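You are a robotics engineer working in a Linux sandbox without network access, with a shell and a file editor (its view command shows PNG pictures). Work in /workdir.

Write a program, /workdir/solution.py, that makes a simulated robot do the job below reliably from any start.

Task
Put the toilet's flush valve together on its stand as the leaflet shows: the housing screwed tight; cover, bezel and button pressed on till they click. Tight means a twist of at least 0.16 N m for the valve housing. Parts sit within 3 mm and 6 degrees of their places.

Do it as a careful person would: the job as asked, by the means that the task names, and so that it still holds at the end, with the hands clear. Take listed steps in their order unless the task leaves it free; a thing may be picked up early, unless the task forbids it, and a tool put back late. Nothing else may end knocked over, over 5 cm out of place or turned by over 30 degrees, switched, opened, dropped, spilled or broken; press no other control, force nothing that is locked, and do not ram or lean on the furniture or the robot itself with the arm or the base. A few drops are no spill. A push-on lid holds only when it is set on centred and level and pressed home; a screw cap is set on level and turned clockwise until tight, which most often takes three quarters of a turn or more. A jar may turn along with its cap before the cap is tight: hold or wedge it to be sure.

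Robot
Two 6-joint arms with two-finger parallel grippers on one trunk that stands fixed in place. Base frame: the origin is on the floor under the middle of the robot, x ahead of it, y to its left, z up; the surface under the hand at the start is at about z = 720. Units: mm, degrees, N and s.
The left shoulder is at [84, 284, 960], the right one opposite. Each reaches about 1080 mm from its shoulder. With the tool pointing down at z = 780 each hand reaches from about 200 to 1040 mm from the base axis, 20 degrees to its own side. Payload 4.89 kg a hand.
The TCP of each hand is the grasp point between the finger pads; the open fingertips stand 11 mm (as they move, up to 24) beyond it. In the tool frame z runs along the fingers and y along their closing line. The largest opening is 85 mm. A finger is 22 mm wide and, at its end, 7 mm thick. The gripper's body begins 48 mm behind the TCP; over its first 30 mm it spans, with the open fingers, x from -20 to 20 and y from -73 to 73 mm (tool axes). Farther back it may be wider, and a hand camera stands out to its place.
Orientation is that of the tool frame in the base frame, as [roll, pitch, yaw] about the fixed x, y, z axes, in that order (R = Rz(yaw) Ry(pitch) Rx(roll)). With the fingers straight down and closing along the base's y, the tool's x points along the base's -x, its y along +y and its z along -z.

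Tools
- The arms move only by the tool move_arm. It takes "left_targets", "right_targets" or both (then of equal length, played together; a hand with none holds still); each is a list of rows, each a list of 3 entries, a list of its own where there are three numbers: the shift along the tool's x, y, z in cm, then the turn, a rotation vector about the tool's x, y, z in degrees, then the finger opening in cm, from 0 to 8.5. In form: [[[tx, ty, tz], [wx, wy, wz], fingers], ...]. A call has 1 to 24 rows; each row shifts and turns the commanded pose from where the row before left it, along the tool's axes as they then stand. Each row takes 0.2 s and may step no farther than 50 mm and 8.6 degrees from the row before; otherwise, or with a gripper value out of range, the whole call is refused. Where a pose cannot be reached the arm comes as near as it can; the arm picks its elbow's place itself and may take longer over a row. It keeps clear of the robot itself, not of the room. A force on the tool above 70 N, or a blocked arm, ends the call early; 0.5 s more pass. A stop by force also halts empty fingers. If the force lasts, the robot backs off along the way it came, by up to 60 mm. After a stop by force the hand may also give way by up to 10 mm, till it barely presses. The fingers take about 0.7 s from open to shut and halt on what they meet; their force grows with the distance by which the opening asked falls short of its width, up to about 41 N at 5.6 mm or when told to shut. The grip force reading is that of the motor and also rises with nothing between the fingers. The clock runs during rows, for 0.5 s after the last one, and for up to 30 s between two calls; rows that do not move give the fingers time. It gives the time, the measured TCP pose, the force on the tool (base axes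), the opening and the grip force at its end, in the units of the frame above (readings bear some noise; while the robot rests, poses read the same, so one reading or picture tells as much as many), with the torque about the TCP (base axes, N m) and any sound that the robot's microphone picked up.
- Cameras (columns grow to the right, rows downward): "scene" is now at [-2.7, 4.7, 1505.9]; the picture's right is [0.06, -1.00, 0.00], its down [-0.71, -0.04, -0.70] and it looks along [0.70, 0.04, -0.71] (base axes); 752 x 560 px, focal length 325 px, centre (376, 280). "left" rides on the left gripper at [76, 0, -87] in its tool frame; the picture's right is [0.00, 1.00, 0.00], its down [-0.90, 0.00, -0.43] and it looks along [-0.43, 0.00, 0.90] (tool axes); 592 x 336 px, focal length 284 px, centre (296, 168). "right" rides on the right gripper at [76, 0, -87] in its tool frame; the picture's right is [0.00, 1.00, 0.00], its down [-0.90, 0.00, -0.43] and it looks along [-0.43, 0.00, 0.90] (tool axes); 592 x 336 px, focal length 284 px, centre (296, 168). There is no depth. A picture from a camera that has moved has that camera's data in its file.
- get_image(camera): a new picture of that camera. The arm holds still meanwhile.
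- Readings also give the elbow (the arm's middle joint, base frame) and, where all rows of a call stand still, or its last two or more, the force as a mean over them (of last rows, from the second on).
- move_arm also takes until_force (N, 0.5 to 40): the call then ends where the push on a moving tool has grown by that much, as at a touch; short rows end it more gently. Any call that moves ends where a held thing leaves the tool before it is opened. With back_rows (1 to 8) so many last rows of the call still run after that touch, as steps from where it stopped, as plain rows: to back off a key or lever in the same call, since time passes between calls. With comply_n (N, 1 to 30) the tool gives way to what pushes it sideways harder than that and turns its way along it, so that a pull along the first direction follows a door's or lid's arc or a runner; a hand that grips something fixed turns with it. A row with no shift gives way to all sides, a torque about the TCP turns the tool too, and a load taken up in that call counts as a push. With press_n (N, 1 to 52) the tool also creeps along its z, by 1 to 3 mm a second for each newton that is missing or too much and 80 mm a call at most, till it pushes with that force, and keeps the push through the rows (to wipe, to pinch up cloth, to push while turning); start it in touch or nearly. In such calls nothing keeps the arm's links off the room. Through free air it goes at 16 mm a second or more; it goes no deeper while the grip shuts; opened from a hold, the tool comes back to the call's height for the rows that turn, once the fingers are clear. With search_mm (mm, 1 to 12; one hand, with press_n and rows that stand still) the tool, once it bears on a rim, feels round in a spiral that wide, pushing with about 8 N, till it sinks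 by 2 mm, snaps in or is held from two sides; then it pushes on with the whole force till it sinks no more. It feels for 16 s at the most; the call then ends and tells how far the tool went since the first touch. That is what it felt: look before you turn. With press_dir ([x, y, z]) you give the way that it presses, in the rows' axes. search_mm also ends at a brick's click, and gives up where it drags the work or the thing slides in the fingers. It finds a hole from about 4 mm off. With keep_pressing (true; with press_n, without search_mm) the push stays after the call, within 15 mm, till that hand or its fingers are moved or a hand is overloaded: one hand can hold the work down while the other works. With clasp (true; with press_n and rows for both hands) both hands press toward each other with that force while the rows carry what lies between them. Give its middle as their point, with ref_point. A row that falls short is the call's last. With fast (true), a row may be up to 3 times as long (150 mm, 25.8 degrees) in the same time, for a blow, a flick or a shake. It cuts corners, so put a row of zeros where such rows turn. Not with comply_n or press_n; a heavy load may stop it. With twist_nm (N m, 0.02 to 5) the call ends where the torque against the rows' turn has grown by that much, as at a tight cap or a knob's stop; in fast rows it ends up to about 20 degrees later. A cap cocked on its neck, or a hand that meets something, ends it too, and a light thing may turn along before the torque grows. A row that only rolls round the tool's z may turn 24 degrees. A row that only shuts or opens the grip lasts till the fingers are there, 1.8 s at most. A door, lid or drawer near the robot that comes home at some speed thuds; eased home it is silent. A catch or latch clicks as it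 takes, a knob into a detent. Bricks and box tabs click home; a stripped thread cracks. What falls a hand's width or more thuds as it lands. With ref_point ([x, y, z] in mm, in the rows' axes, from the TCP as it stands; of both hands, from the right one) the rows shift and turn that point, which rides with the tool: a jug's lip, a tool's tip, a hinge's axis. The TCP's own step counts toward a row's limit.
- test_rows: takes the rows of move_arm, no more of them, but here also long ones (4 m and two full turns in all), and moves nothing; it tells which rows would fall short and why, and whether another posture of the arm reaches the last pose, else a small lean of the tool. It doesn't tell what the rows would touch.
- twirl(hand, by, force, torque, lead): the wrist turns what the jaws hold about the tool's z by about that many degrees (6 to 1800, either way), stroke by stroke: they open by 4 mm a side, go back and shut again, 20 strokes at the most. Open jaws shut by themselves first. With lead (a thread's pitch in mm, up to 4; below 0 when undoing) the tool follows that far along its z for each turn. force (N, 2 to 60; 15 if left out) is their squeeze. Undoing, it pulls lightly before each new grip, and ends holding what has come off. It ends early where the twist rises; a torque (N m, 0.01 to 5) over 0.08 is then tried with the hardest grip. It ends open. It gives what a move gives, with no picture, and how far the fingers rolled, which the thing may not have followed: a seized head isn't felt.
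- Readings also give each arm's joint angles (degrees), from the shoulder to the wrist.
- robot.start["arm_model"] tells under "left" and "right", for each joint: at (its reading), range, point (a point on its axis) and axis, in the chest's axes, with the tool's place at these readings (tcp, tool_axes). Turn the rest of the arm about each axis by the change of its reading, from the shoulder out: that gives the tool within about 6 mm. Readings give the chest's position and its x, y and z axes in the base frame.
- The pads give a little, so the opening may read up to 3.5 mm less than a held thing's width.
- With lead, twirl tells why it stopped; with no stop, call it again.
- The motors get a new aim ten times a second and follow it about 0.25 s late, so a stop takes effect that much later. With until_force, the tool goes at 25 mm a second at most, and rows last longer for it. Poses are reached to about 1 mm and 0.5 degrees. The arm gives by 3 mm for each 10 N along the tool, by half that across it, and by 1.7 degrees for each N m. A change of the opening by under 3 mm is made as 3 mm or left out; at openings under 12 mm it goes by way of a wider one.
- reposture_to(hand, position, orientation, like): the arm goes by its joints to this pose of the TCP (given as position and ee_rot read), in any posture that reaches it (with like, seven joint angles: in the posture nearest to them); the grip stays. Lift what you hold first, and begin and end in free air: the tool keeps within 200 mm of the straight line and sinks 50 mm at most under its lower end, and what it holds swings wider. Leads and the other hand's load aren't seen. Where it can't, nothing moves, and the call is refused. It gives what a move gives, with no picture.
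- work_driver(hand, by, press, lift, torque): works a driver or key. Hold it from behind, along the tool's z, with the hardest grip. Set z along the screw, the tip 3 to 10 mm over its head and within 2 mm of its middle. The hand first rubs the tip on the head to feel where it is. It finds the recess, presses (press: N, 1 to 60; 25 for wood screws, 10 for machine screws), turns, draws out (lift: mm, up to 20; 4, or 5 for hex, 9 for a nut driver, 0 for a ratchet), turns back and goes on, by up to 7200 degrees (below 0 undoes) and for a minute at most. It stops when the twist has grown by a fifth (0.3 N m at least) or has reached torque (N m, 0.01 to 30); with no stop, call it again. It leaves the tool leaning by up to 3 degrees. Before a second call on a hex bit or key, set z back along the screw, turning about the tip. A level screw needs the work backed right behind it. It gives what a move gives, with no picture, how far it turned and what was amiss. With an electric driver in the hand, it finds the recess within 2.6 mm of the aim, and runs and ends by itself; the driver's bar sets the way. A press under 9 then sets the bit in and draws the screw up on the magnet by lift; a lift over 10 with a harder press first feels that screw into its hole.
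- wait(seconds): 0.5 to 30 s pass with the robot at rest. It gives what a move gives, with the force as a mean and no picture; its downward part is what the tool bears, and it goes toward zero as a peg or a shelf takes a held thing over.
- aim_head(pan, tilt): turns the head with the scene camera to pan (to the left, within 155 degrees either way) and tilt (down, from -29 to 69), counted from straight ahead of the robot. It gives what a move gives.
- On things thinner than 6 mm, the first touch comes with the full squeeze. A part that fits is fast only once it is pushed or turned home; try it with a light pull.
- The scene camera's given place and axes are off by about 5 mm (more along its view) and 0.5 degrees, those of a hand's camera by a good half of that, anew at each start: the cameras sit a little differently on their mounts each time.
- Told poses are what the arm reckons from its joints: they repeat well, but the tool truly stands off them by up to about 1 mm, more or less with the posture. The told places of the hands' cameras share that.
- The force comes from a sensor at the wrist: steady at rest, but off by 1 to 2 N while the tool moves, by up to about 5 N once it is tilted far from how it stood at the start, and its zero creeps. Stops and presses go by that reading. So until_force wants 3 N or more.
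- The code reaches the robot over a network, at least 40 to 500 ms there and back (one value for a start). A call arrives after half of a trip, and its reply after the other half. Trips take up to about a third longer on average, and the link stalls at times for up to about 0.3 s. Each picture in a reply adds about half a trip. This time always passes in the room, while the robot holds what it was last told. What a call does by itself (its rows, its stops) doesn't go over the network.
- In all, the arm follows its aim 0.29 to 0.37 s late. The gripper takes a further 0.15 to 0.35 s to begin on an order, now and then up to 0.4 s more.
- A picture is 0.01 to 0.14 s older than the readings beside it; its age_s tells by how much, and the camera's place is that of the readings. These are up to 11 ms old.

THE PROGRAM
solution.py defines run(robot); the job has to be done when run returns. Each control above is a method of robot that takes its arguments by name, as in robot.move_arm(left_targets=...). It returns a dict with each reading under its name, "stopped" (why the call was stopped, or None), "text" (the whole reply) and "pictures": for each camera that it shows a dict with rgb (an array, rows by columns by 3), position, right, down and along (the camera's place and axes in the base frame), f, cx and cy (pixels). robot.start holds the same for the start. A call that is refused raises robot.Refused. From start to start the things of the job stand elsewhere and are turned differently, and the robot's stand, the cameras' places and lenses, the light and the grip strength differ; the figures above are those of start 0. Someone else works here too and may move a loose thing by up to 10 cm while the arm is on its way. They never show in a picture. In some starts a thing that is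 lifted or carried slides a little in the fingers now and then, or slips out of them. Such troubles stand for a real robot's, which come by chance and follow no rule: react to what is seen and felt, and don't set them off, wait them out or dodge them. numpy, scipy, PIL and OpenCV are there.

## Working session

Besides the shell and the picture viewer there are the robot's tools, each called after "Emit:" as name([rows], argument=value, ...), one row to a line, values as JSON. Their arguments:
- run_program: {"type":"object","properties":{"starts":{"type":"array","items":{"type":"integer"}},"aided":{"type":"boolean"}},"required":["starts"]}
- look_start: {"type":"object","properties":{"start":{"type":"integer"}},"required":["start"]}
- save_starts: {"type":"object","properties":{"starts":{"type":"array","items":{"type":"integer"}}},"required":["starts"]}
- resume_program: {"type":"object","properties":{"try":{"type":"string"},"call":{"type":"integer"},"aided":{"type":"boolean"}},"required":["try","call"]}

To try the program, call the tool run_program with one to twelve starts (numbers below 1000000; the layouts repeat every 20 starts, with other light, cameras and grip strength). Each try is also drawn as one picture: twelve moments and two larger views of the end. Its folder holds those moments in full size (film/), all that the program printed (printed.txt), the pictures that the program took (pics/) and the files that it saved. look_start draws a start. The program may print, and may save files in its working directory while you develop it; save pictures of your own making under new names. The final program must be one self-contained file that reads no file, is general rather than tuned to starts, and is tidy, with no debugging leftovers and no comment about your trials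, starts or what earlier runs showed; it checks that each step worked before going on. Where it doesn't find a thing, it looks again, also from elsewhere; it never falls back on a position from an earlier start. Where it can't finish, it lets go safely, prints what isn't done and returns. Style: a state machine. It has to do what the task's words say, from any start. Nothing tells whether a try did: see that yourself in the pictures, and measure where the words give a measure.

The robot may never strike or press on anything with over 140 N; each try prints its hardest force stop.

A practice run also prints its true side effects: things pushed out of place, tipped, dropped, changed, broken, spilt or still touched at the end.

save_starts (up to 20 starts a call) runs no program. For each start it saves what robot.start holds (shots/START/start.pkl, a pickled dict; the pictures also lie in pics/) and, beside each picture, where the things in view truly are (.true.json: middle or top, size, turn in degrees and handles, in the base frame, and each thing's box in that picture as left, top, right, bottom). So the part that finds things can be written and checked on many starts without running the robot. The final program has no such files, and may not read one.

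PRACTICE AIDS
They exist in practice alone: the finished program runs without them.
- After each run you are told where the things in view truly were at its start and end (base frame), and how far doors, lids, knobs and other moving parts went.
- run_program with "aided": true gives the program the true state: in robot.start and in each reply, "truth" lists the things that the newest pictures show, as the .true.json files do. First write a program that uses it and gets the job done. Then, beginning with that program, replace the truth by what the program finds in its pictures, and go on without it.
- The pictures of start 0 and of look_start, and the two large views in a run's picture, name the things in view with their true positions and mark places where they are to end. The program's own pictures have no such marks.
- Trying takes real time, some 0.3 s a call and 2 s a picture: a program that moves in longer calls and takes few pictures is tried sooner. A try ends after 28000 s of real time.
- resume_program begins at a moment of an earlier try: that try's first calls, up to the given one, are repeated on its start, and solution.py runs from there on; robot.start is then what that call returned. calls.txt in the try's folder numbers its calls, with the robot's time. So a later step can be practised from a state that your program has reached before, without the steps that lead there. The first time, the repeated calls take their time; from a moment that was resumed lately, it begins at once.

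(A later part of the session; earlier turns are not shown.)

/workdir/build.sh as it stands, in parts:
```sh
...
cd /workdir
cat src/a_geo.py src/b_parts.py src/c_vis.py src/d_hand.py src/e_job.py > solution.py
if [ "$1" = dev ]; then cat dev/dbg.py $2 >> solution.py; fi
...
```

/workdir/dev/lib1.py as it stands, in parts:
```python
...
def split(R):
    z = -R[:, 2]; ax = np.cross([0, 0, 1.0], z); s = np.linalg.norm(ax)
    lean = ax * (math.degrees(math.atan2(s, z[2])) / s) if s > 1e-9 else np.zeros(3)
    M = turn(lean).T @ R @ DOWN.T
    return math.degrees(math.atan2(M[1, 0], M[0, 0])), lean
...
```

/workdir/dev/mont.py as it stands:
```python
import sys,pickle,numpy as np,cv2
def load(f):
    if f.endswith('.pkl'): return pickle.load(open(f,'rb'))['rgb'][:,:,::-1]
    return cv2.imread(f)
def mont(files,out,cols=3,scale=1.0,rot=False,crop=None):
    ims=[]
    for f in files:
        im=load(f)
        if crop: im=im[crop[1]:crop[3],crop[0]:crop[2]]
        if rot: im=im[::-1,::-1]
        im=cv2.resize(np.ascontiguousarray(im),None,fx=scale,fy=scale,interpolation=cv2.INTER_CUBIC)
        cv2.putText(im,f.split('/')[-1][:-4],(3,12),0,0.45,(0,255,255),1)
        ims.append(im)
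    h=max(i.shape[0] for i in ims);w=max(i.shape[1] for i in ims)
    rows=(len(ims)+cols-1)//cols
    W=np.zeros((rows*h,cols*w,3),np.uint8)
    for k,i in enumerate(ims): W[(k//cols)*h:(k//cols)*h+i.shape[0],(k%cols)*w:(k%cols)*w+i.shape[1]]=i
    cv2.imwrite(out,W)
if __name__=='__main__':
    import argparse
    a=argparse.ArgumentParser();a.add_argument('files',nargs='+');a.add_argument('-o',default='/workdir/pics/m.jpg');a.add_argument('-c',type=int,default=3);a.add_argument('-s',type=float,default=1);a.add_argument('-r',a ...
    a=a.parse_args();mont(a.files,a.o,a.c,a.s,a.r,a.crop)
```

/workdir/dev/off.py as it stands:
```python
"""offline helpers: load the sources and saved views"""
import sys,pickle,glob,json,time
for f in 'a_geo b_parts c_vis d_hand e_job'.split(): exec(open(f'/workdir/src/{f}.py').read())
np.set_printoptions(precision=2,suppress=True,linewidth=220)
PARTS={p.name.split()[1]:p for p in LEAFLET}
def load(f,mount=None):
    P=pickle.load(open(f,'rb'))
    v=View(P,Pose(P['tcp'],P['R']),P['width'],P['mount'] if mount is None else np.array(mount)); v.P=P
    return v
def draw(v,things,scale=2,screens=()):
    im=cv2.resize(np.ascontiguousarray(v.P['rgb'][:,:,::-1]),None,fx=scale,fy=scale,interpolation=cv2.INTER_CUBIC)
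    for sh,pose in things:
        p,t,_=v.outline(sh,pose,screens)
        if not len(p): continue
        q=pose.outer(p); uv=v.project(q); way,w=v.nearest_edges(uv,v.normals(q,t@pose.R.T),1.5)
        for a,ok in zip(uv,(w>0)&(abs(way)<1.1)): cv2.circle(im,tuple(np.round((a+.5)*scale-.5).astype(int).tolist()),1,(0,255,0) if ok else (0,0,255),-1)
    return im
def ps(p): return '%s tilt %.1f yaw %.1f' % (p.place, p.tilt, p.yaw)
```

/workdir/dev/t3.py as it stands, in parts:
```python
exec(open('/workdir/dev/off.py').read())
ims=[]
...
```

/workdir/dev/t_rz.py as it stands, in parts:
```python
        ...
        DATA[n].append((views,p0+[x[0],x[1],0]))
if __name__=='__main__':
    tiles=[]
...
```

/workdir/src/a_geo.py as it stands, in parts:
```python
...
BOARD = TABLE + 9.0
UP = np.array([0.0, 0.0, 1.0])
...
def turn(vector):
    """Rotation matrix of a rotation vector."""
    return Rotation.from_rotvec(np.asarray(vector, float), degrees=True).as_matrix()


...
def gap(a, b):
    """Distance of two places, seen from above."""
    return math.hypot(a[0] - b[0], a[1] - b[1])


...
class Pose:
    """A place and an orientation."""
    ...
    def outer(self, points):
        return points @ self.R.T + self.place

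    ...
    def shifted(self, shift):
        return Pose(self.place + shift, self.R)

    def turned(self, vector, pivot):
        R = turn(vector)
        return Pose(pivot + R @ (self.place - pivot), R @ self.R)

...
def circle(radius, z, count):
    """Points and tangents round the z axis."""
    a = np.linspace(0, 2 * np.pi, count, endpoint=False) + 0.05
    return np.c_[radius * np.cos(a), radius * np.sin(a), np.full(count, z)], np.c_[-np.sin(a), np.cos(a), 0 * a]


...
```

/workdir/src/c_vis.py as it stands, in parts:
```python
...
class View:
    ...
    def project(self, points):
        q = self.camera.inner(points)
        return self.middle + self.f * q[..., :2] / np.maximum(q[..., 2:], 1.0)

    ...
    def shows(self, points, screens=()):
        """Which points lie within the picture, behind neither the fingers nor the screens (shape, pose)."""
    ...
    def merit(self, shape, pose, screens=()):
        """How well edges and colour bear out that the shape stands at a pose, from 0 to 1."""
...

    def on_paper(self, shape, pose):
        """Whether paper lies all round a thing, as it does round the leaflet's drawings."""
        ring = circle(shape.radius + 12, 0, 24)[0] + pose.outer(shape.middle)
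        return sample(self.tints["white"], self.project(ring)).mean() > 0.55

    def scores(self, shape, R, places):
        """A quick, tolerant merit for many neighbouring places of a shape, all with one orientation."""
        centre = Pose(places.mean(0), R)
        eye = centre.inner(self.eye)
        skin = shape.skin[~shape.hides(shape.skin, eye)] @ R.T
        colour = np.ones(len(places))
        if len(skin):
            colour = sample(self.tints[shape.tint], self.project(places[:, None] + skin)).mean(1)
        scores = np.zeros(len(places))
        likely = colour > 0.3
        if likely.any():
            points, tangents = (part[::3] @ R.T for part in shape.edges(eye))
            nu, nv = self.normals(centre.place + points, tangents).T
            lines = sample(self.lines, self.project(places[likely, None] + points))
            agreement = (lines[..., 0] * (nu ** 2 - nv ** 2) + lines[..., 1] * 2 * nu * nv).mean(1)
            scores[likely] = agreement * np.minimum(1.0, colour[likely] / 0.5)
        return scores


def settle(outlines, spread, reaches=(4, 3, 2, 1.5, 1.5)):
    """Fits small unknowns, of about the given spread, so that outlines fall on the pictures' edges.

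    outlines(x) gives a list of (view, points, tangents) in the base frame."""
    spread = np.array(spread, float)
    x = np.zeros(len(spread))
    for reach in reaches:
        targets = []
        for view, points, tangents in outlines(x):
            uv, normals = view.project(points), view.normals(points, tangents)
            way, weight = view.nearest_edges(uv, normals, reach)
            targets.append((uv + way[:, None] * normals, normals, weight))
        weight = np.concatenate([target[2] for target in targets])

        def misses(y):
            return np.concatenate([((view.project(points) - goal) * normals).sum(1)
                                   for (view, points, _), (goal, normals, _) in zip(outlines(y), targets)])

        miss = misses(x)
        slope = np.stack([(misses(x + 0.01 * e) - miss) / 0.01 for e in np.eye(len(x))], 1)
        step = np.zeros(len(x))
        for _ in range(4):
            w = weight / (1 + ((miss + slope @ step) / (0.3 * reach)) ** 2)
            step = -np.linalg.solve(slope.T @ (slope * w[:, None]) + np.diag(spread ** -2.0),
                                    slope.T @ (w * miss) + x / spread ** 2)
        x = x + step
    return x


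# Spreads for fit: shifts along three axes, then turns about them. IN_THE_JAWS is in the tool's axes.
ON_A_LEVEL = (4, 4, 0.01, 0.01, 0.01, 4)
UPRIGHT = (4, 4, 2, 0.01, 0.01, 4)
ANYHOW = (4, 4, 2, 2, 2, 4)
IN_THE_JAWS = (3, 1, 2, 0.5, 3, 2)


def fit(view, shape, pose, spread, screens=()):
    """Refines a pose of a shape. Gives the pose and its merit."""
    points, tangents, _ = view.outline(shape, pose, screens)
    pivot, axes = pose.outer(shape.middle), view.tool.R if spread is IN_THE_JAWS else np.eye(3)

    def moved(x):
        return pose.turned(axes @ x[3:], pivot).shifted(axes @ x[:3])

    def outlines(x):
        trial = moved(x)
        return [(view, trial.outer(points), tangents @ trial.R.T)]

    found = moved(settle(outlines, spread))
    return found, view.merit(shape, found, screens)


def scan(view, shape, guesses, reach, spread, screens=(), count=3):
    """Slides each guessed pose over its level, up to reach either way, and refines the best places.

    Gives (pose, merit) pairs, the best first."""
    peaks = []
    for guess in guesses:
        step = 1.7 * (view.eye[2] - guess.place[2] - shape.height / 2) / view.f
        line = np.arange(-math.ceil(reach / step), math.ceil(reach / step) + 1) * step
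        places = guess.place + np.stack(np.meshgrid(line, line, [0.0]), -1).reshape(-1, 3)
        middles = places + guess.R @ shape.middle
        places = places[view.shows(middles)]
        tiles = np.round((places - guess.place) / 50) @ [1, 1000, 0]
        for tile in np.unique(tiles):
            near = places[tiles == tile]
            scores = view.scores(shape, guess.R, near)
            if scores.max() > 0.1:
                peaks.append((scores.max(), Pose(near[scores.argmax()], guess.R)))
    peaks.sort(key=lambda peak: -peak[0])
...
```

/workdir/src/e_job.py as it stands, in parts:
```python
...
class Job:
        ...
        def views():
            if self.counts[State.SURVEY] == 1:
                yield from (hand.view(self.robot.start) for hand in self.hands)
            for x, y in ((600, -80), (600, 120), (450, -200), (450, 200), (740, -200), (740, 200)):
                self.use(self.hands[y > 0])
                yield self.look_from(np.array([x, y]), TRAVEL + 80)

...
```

View /workdir/pics/m.jpg

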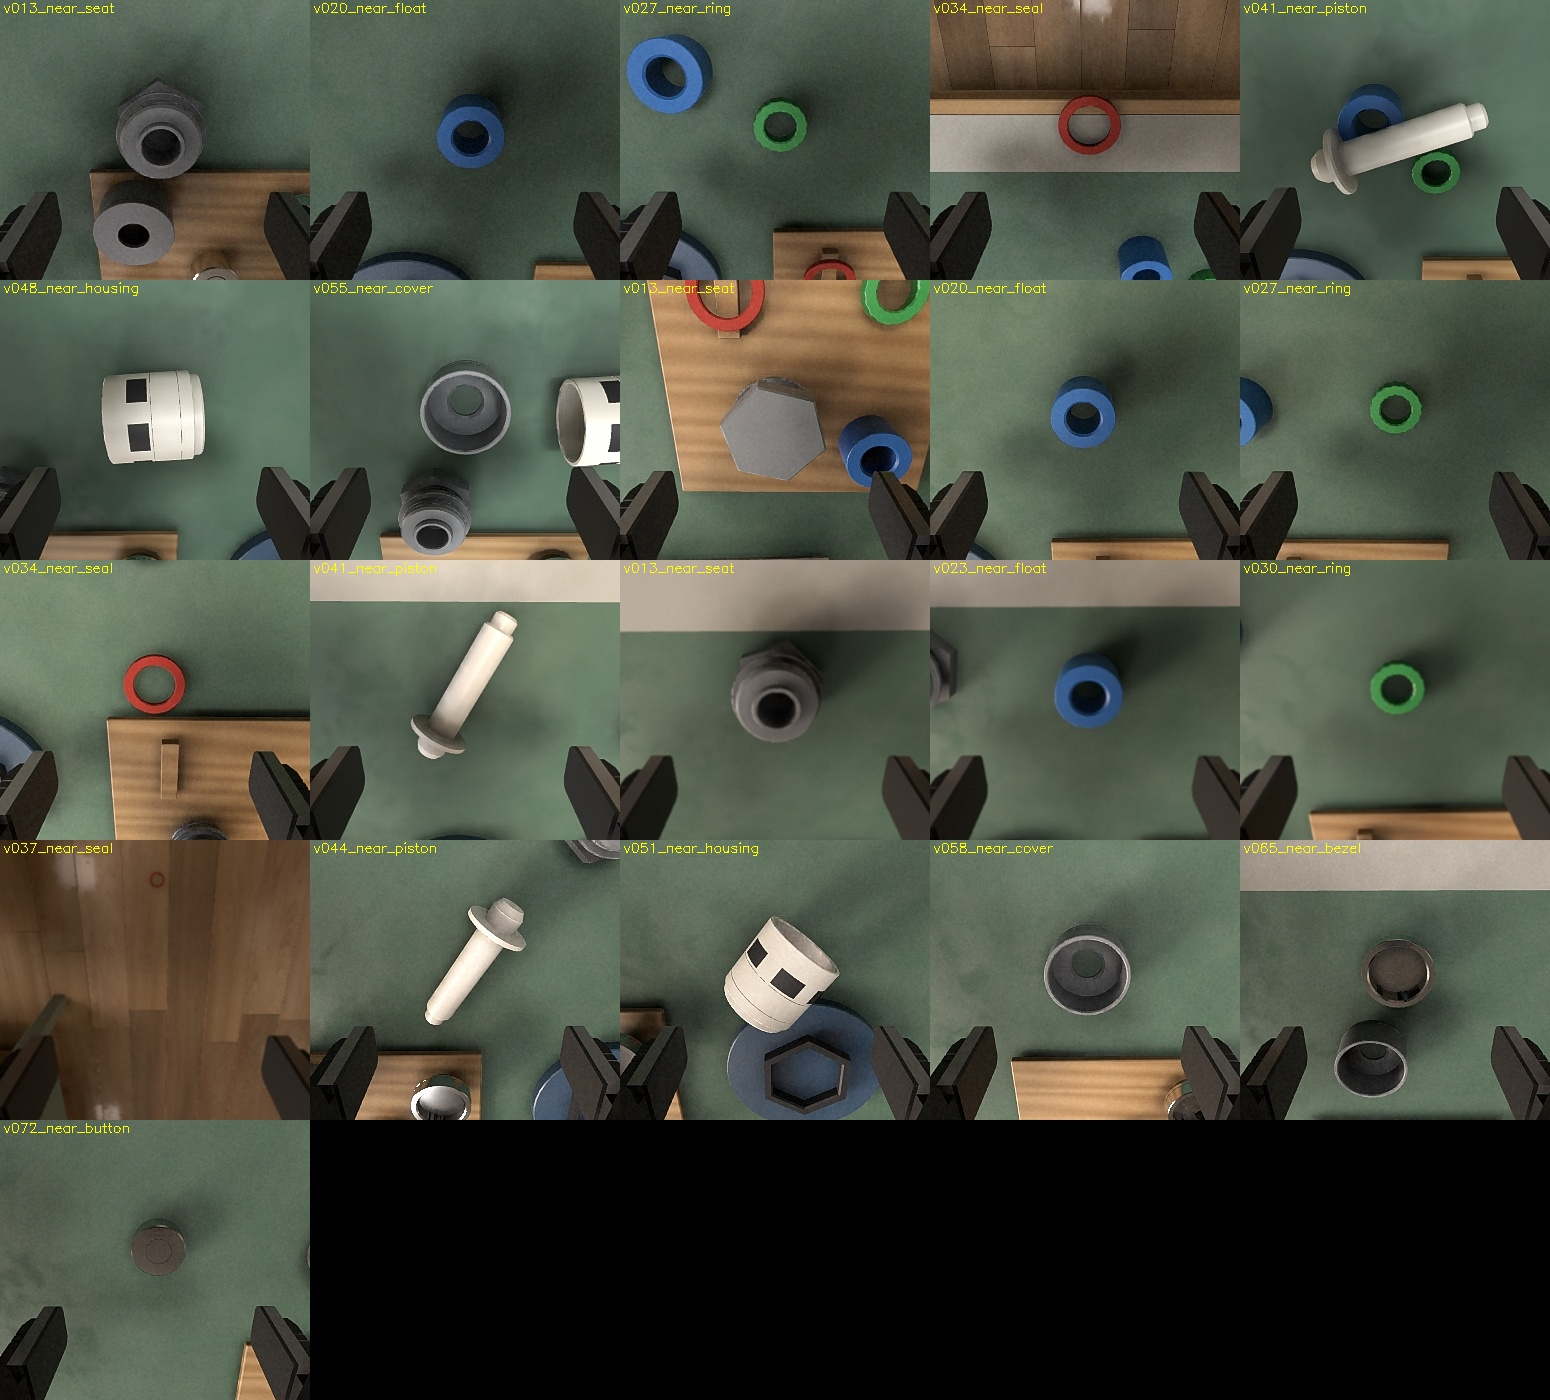

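```bash
cd /workdir && cp -r src src_020 && python3 - <<'EOF'
import re
p='src/c_vis.py'; s=open(p).read()
old=s[s.index('# Spreads for fit'):]
new='''# Spreads for fit: shifts along three axes, then turns about them. IN_THE_JAWS is in the tool's axes.
ON_A_LEVEL = (4, 4, 0.01, 0.01, 0.01, 4)
UPRIGHT = (4, 4, 2, 0.01, 0.01, 4)
NEARLY_UPRIGHT = (4, 4, 2, 2, 2, 4)
ANYHOW = (6, 6, 6, 8, 8, 8)
IN_THE_JAWS = (3, 1, 2, 0.5, 3, 2)


def fit(views, shape, pose, spread, screens=(), reach=4):
    """Refines a pose of a shape in one or more pictures. Gives the pose and its merit."""
    edges = [view.outline(shape, pose, screens)[:2] for view in views]
    pivot, axes = pose.outer(shape.middle), views[0].tool.R if spread is IN_THE_JAWS else np.eye(3)

    def moved(x):
        return pose.turned(axes @ x[3:], pivot).shifted(axes @ x[:3])

    def outlines(x):
        trial = moved(x)
        return [(view, trial.outer(points), tangents @ trial.R.T) for view, (points, tangents) in zip(views, edges)]

    found = moved(settle(outlines, spread, reach))
    return found, np.mean([view.merit(shape, found, screens) for view in views])


def peaks(view, shape, guesses, reach):
    """Slides each guessed pose over its level, up to reach either way. Gives likely poses, the best first."""
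    found = []
    for guess in guesses:
        step = 1.7 * (view.eye[2] - guess.outer(shape.middle)[2]) / view.f
        line = np.arange(-math.ceil(reach / step), math.ceil(reach / step) + 1) * step
        places = guess.place + np.stack(np.meshgrid(line, line, [0.0]), -1).reshape(-1, 3)
        places = places[view.shows(places + guess.R @ shape.middle)]
        tiles = np.round((places - guess.place) / 50) @ [1, 1000, 0]
        for tile in np.unique(tiles):
            near = places[tiles == tile]
            scores = view.scores(shape, guess.R, near)
            if scores.max() > 0.1:
                found.append((scores.max(), Pose(near[scores.argmax()], guess.R)))
    return [pose for _, pose in sorted(found, key=lambda peak: -peak[0])]


def best_first(finds):
    return sorted(finds, key=lambda find: -find[1])


def scan(view, shape, guesses, reach, spread, screens=(), count=3):
    """Finds a shape near guessed poses. Gives (pose, merit) pairs, the best first."""
    return best_first(fit([view], shape, pose, spread, screens) for pose in peaks(view, shape, guesses, reach)[:count])


def yawed(shape, place, R=np.eye(3)):
    """Poses of a shape at a place, turned about its axis in all the ways that look different."""
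    return [Pose(place, R @ turn(yaw * UP)) for yaw in (range(-30, 30, 10) if shape.nuts else [0])]


def tumbled(shape, middle):
    """Poses of a shape about its middle, with its axis pointing every way."""
    pitch = min(15.0, 900 / shape.height)
    poses = []
    for tilt in np.linspace(0, 180, round(180 / pitch) + 1):
        count = max(1, round(360 / pitch * math.sin(math.radians(tilt))))
        for k in range(count):
            R = turn(360 * k / count * UP) @ turn([tilt, 0, 0])
            poses.append(Pose(middle - R @ shape.middle, R))
    return poses


def scan_tumbled(views, shape, middles, screens, count=8):
    """Finds a shape in any orientation near one of some places. Gives (pose, merit) pairs, the best first."""
    guesses = [pose for middle in middles for pose in tumbled(shape, middle)]
    finds = []
    for view in views:
        for pose in peaks(view, shape, guesses, 20)[:count]:
            pose = fit([view], shape, pose, ANYHOW, screens, 6)[0]
            pose = max(yawed(shape, pose.place, pose.R), key=lambda turned: view.merit(shape, turned, screens))
            finds.append(fit(views, shape, fit(views, shape, pose, ANYHOW, screens, 8)[0], ANYHOW, screens))
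    return best_first(finds)


'''
s=s.replace(old,new)
s=s.replace('''def settle(outlines, spread, reaches=(4, 3, 2, 1.5, 1.5)):
    """Fits small unknowns, of about the given spread, so that outlines fall on the pictures' edges.

    outlines(x) gives a list of (view, points, tangents) in the base frame."""
    spread = np.array(spread, float)
    x = np.zeros(len(spread))
    for reach in reaches:
''','''def settle(outlines, spread, first_reach):
    """Fits small unknowns, of about the given spread, so that outlines fall on the pictures' edges.

    outlines(x) gives a list of (view, points, tangents) in the base frame. Edges are sought within a
    reach in pixels that narrows from round to round."""
    spread = np.array(spread, float)
    x = np.zeros(len(spread))
    for reach in [*range(first_reach, 4, -2), 4, 3, 2, 1.5, 1.5]:
''')
s=s.replace('''    def scores(self, shape, R, places):''','''    def patches(self, shape, things, count):
        """Places on the bench with the most edges in a shape's colour, apart from things (shape, pose)."""
        busy = np.linalg.norm(self.lines, axis=2) * cv2.dilate(self.tints[shape.tint], np.ones((3, 3)))
        for other, pose in things:
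            outline = cv2.convexHull(self.project(pose.outer(other.hull)).astype(np.int32))
            cv2.fillConvexPoly(busy, outline, 0)
            cv2.polylines(busy, [outline], True, 0, 5)
        level = BOARD + min(shape.radius, shape.height / 2)
        size = self.f * max(shape.radius, shape.height / 3) / (self.eye[2] - level)
        busy = cv2.GaussianBlur(busy, (0, 0), 0.8 * size)
        rows, columns = np.nonzero((busy == cv2.dilate(busy, np.ones((int(size),) * 2))) & (busy > 0.03))
        rays = np.c_[(np.c_[columns, rows] - self.middle) / self.f, np.ones(len(rows))] @ self.camera.R.T
        places = (self.eye + rays * (level - self.eye[2]) / rays[:, 2:])[np.argsort(-busy[rows, columns])]
        return [place for place in places if gap(place, self.eye) < 330 and self.shows(place)
                and not self.on_paper(shape, place)][:count]

    def scores(self, shape, R, places):''')
s=s.replace('''    def on_paper(self, shape, pose):
        """Whether paper lies all round a thing, as it does round the leaflet's drawings."""
        ring = circle(shape.radius + 12, 0, 24)[0] + pose.outer(shape.middle)
''','''    def on_paper(self, shape, middle):
        """Whether paper lies all round a thing, as it does round the leaflet's drawings."""
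        ring = circle(shape.radius + 12, 0, 24)[0] + middle
''')
open(p,'w').write(s)
EOF
cat > dev/t4.py <<'EOF'
exec(open('/workdir/dev/off.py').read())
from multiprocessing import Pool
def truth(v,n):
    t=[x for k,x in v.P['truth'].items() if k.split()[-1]==n]; return t[0] if t else None
def known(v,n):
    out=[]
    for k,t in v.P['truth'].items():
        m=k.split()[-1]
        if m in PARTS and m!=n and t.get('tilt',0)<5:
            sh=PARTS[m].shape; out.append((sh,Pose(np.array(t['centre'])-sh.middle)))
    return out
def far(f):
    v=load(f); n=f.split('_')[-1][:-4]; t=truth(v,n); sh=PARTS[n].shape
    if not t: return ''
    c=np.array(t['centre']); th=known(v,n); t0=time.process_time()
    seeds=v.patches(sh,th,6)
    d=[int(np.linalg.norm(v.project(s)-v.project(c))) for s in seeds]
    o='%-34s vis %d tilt %3d seeds px %s'%(f[9:],v.shows(c),t['tilt'],d)
    for s in seeds[:3]:
        F=scan_tumbled([v],sh,[s],th)
        if F: p,m=F[0]; o+=' | %.2f t%3.0f d%3.0f'%(m,p.tilt,np.linalg.norm(p.outer(sh.middle)-c))
    return o+' %.1fs'%(time.process_time()-t0)
def near(f):
    k=int(f.split('/')[-1][1:4]); r=f.rsplit('/',1)[0]
    fs=[g for j in (1,2,3) for g in glob.glob('%s/v%03d_near*'%(r,k+j))]
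    if len(fs)<3: return ''
    vs=[load(g) for g in fs]; n=f.split('_')[-1][:-4]; t=truth(vs[0],n); sh=PARTS[n].shape
    c=np.array(t['centre']); th=known(vs[0],n); t0=time.process_time()
    if c[2]<700: return ''
    F=scan_tumbled(vs,sh,[c+[4,-5,6]],th)
    o='%-34s tilt %3d'%(f[9:],t['tilt']); last=[]
    for p,m in F:
        if any(abs(p.tilt-q)<10 for q in last): continue
        last.append(p.tilt); o+=' | %.2f t%5.1f %s'%(m,p.tilt,(p.outer(sh.middle)-c).round(1))
        if len(last)==3: break
    return o+' %.1fs'%(time.process_time()-t0)
if __name__=='__main__':
    cv2.setNumThreads(1)
    fs=sorted(f for r in sys.argv[2:] for f in glob.glob(r+'/v*_far_*.pkl'))
    with Pool(4) as P:
        for o in P.map(far if sys.argv[1]=='far' else near,fs):
            if o: print(o)
EOF
nproc; export OMP_NUM_THREADS=1 OPENBLAS_NUM_THREADS=1; time python3 dev/t4.py far runs/022*; time python3 dev/t4.py near runs/022*
```

```text
2
start10/v012_far_seat.pkl          vis 0 tilt 180 seeds px [166] | 0.73 t145 d212 1.5s
start10/v019_far_float.pkl         vis 1 tilt 180 seeds px [2] | 0.91 t179 d  0 0.8s
start10/v026_far_ring.pkl          vis 1 tilt   0 seeds px [2] | 0.97 t160 d  6 0.7s
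start10/v033_far_seal.pkl          vis 1 tilt 180 seeds px [0] | 0.99 t178 d  6 0.6s
start10/v040_far_piston.pkl        vis 1 tilt  98 seeds px [179] | 0.01 t 44 d195 1.4s
start14/v012_far_seat.pkl          vis 1 tilt   0 seeds px [9, 194, 300] | 0.75 t  1 d  3 | 0.45 t139 d243 | 0.40 t153 d261 4.1s
start14/v022_far_float.pkl         vis 1 tilt 180 seeds px [1] | 0.91 t168 d  2 0.8s
start14/v029_far_ring.pkl          vis 1 tilt 180 seeds px [0] | 0.99 t166 d  3 0.8s
start14/v036_far_seal.pkl          vis 0 tilt   0 seeds px [] 0.0s
start14/v043_far_piston.pkl        vis 1 tilt  98 seeds px [7] | 0.87 t 98 d  1 2.9s
start14/v050_far_housing.pkl       vis 1 tilt  90 seeds px [3] | 0.76 t 91 d  2 1.2s
start14/v057_far_cover.pkl         vis 1 tilt 180 seeds px [214, 2] | 0.63 t132 d250 | 0.85 t178 d  2 1.8s
start14/v064_far_bezel.pkl         vis 1 tilt   0 seeds px [74, 4, 305] | 0.67 t 68 d 87 | 0.85 t 12 d 12 | 0.59 t 48 d284 2.6s
start14/v071_far_button.pkl        vis 1 tilt   0 seeds px [153, 3, 131] | 0.69 t162 d146 | 0.91 t163 d 16 | 0.70 t 56 d129 1.9s
start5/v012_far_seat.pkl           vis 1 tilt   0 seeds px [248] | 0.69 t137 d275 1.1s
start5/v019_far_float.pkl          vis 1 tilt   0 seeds px [2] | 0.93 t180 d  2 0.8s
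start5/v026_far_ring.pkl           vis 1 tilt   0 seeds px [0] | 0.97 t160 d 10 0.7s
start5/v033_far_seal.pkl           vis 0 tilt 180 seeds px [] 0.0s
start5/v040_far_piston.pkl         vis 1 tilt  90 seeds px [34] | 0.89 t 90 d  1 2.5s
start5/v047_far_housing.pkl        vis 1 tilt  90 seeds px [6, 305, 205] | 0.86 t 90 d  2 | 0.50 t113 d290 | 0.31 t 93 d223 2.7s
start5/v054_far_cover.pkl          vis 1 tilt 180 seeds px [94, 3, 296] | 0.70 t 90 d 87 | 0.90 t158 d  8 | 0.42 t151 d328 2.3s
start10/v012_far_seat.pkl          tilt 180 | 0.82 t177.6 [ 0.4  0.1 -1.3] | 0.49 t166.9 [ 4.3 -3.   0.3] | 0.47 t156.4 [ 6.5  1.3 -0.4] 8.7s
start10/v019_far_float.pkl         tilt 180 | 0.91 t179.3 [ 1.1  0.2 -1.1] | 0.85 t  0.4 [ 1.1  0.2 -0.5] | 0.52 t167.8 [ 2.  -4.  -2.5] 5.5s
start10/v026_far_ring.pkl          tilt   0 | 0.94 t179.4 [ 1.3  0.3 -1.1] | 0.87 t  1.3 [ 1.2  0.3 -0.4] 4.4s
start10/v033_far_seal.pkl          tilt 180 | 0.98 t179.0 [ 0.5  0.5 -0.5] | 0.97 t  1.0 [ 0.5  0.5 -0.4] 3.2s
start10/v040_far_piston.pkl        tilt  98 | 0.77 t 97.8 [-0.1  0.7 -0.4] | 0.32 t 66.9 [-11.5   7.1  -1.9] | 0.31 t119.1 [-4.8  2.1  3.1] 16.0s
start14/v012_far_seat.pkl          tilt   0 | 0.61 t  2.4 [ 0.3 -1.2 -0.2] | 0.42 t136.3 [-0.7 -1.3  2.4] | 0.37 t 17.7 [-4.9 -2.4  0.7] 8.7s
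start14/v022_far_float.pkl         tilt 180 | 0.85 t179.9 [-0.5 -0.2 -0.7] | 0.73 t  1.4 [-0.7  0.   0.2] | 0.51 t163.5 [ 1.4 -4.8 -1.3] 5.5s
start14/v029_far_ring.pkl          tilt 180 | 0.89 t179.2 [-0.2 -0.9 -0.9] | 0.74 t  2.8 [-0.4 -0.7  0.3] | 0.59 t 15.4 [ 1.  -1.9 -1.6] 4.5s
start14/v043_far_piston.pkl        tilt  98 | 0.84 t 98.1 [ 0.4  0.3 -0.2] | 0.34 t 83.9 [ 7.1 -4.  -1.1] | 0.23 t112.6 [20.3 -8.1  7.3] 15.5s
start14/v050_far_housing.pkl       tilt  90 | 0.81 t 90.3 [ 1.3  0.6 -0.1] | 0.46 t 79.7 [-0.5  2.2 -1.4] | 0.32 t117.4 [-0.7  3.2 -4.3] 7.8s
start14/v057_far_cover.pkl         tilt 180 | 0.75 t  0.7 [ 0.8  0.8 -0.4] | 0.64 t179.5 [ 0.7  0.6 -0.6] | 0.51 t 27.3 [ 2.1  0.9 -1.8] 5.5s
start14/v064_far_bezel.pkl         tilt   0 | 0.76 t  1.1 [0.2 0.6 0.1] | 0.63 t 14.5 [0.7 0.2 0.5] | 0.57 t 27.7 [3.4 1.3 0.2] 5.9s
start14/v071_far_button.pkl        tilt   0 | 0.86 t179.4 [ 0.7  0.4 -1.4] | 0.82 t  1.9 [0.6 0.5 0.6] | 0.61 t149.4 [-1.4 -0.2  6. ] 3.7s
start5/v012_far_seat.pkl           tilt   0 | 0.78 t  0.6 [ 0.3  0.2 -0.2] | 0.47 t 16.8 [ 4.2 -3.2 -3. ] | 0.39 t138.1 [0.3 1.8 3.3] 9.6s
start5/v019_far_float.pkl          tilt   0 | 0.90 t179.6 [ 0.4 -0.3 -0.9] | 0.83 t  0.7 [ 0.4 -0.2 -0.3] | 0.46 t160.1 [ 5.8 -0.  -2.7] 5.2s
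start5/v026_far_ring.pkl           tilt   0 | 0.94 t179.5 [ 0.3  0.6 -1.1] | 0.84 t  1.4 [ 0.3  0.7 -0.5] 4.7s
start5/v033_far_seal.pkl           tilt 180 | 0.93 t  0.2 [ 1.1 -0.1 -0.2] | 0.92 t179.5 [ 1.1 -0.1 -0.3] | 0.73 t 11.0 [0.8 0.3 0.5] 3.7s
start5/v040_far_piston.pkl         tilt  90 | 0.78 t 90.2 [ 0.1 -1.  -0.2] | 0.35 t101.6 [-1.5  1.8  1.9] | 0.33 t112.9 [-4.5  3.9  7.5] 19.1s
start5/v047_far_housing.pkl        tilt  90 | 0.81 t 90.3 [-0.5 -1.1 -0.2] | 0.44 t 75.0 [-0.  -0.7 -1.2] | 0.43 t107.8 [-1.5 -2.4  4.4] 8.5s
start5/v054_far_cover.pkl          tilt 180 | 0.56 t 30.1 [-1.  -1.2  1.3] | 0.54 t  5.8 [-2.4 -1.5  0.8] | 0.52 t166.9 [-1.3 -1.9  1. ] 5.4s
real	0m18.552s
user	0m33.208s
sys	0m0.375s

real	1m23.113s
user	2m33.899s
sys	0m1.925s
```

```bash
cd /workdir && python3 dev/mont.py runs/022_start5/v055_near_cover.pkl runs/022_start14/v05[89]_near_cover.pkl runs/022_start14/v07[23]_near_button.pkl runs/022_start14/v065_near_bezel.pkl runs/022_start14/v044_near_piston.pkl runs/022_start5/v048_near_housing.pkl -c 4 -s 3.2 --crop 236 90 356 210 -o pics/m.jpg
```

```text
(no output)
```

View /workdir/pics/m.jpg

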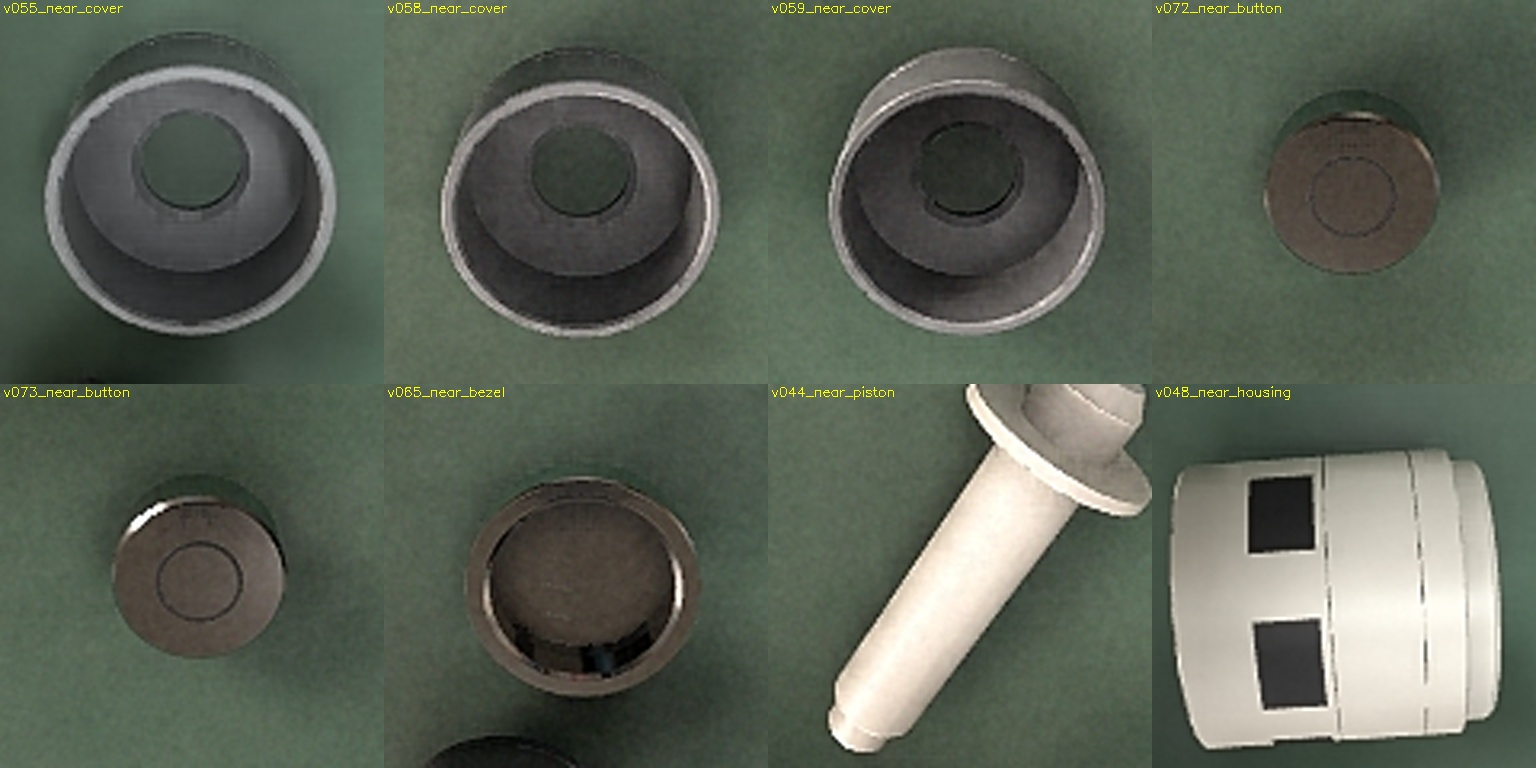

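```bash
cd /workdir && for s in 3 4 5 6 7 9 10 13; do echo -n "$s: "; sed -n '/^SCREW/,/^RELEASE/p' runs/020_start$s/log.txt | grep press_n | sed -e 's/.*yaw \([-0-9.]*\) lean.*Tz \([-0-9.]*\).*/\1:\2/' | tr '\n' ' '; echo; done; echo; for p in seat seal piston housing float cover ring bezel button; do echo -n "$p: "; for s in 3 4 5 6 7 9 10 13; do sed -n "/^CHECK .* $p/,/check \[/p" runs/020_start$s/log.txt | grep "  check" | sed -e 's/.*\[ *[-0-9.]* *[-0-9.]* *\([0-9.]*\) *\] tilt \([0-9.]*\) yaw [-0-9.]* /\1,\2,/' | tr '\n' ' '; done; echo; done
```

```text
3: -109.9:0.04 -70.3:0.03 -90.4:0.04 -110.0:0.02 90.3:0.03 70.1:0.04 50.2:0.04 30.5:0.10 13.8:0.29 
4: -110.0:0.04 -70.4:0.02 -90.3:0.04 -110.2:0.03 90.1:0.03 70.0:0.04 50.1:0.02 30.2:0.11 14.3:0.28 
5: -110.1:0.04 -70.3:0.05 -90.3:0.04 -109.7:0.04 90.2:0.04 70.0:0.04 49.9:0.03 30.1:0.10 12.6:0.33 
6: -110.1:0.05 -69.7:0.04 -89.8:0.04 -109.5:0.05 89.8:0.04 70.0:0.04 50.0:0.03 30.0:0.11 10.2:0.31 6.5:0.73 
7: -109.9:0.05 -69.8:0.04 -89.9:0.05 -110.0:0.04 90.0:0.05 69.9:0.03 49.9:0.04 30.1:0.12 13.5:0.28 8.9:0.30 
9: -110.1:0.03 -70.0:0.03 -89.9:0.04 -109.8:0.04 90.2:0.03 70.2:0.04 50.0:0.04 30.2:0.11 13.5:0.28 9.9:0.29 
10: -109.5:0.04 -71.1:0.04 -91.0:0.05 -110.1:0.04 90.3:0.05 70.2:0.04 50.1:0.04 30.5:0.10 11.7:0.29 6.6:0.30 3.8:0.77 
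13: -109.9:0.04 -70.1:0.05 -90.2:0.04 -109.9:0.03 89.9:0.04 69.8:0.02 49.9:0.02 30.0:0.12 12.6:0.28 7.2:0.29 3.6:0.91 

seat: 734.08,0.4,0.74 734.09,1.3,0.71 734.75,1.2,0.76 735.4,1.6,0.80 735.13,1.6,0.88 734.08,1.2,0.77 734.77,1.5,0.84 734.68,1.7,0.81 
seal: 778.03,2.5,0.83 778.61,2.5,0.84 778.17,2.4,0.88 778.61,2.2,0.83 776.82,1.0,0.94 777.89,2.9,0.92 777.56,1.8,0.83 777.66,2.7,0.81 
piston: 766.59,0.6,0.84 767.18,0.5,0.83 766.27,0.1,0.88 766.67,0.6,0.86 765.45,0.2,0.91 767.21,0.2,0.85 766.71,0.5,0.83 768.29,0.6,0.86 
housing: 765.04,0.4,0.77 765.19,0.7,0.78 765.09,0.3,0.80 765.02,0.5,0.76 764.7,1.2,0.81 764.42,0.4,0.84 765.06,0.7,0.77 766.64,0.8,0.79 
float: 810.02,1.6,0.86 810.24,1.1,0.80 809.59,1.6,0.92 809.4,1.0,0.85 809.84,1.4,0.89 809.72,1.6,0.84 810.03,1.2,0.90 810.14,1.6,0.85 
cover: 817.6,0.3,0.93 817.93,0.8,0.94 817.54,0.4,0.91 817.49,0.3,0.93 817.41,0.6,0.94 817.64,0.4,0.94 817.7,0.3,0.94 818.54,0.9,0.95 
ring: 847.07,1.3,0.87 847.58,1.7,0.81 847.23,1.0,0.91 847.25,1.4,0.87 847.68,1.0,0.88 847.86,1.2,0.85 847.15,0.8,0.90 844.97,0.9,0.00 847.43,1.1,0.85 
bezel: 867.26,0.2,0.87 866.94,0.4,0.87 868.17,0.7,0.88 867.68,0.2,0.85 866.79,0.4,0.87 867.28,0.5,0.88 867.25,0.1,0.93 867.13,0.6,0.77 
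button: 882.58,1.6,0.62 882.67,1.3,0.61 881.89,0.5,0.70 880.34,1.0,0.83 881.1,2.4,0.69 881.6,1.8,0.65 881.68,2.2,0.67 881.65,1.2,0.60 
```

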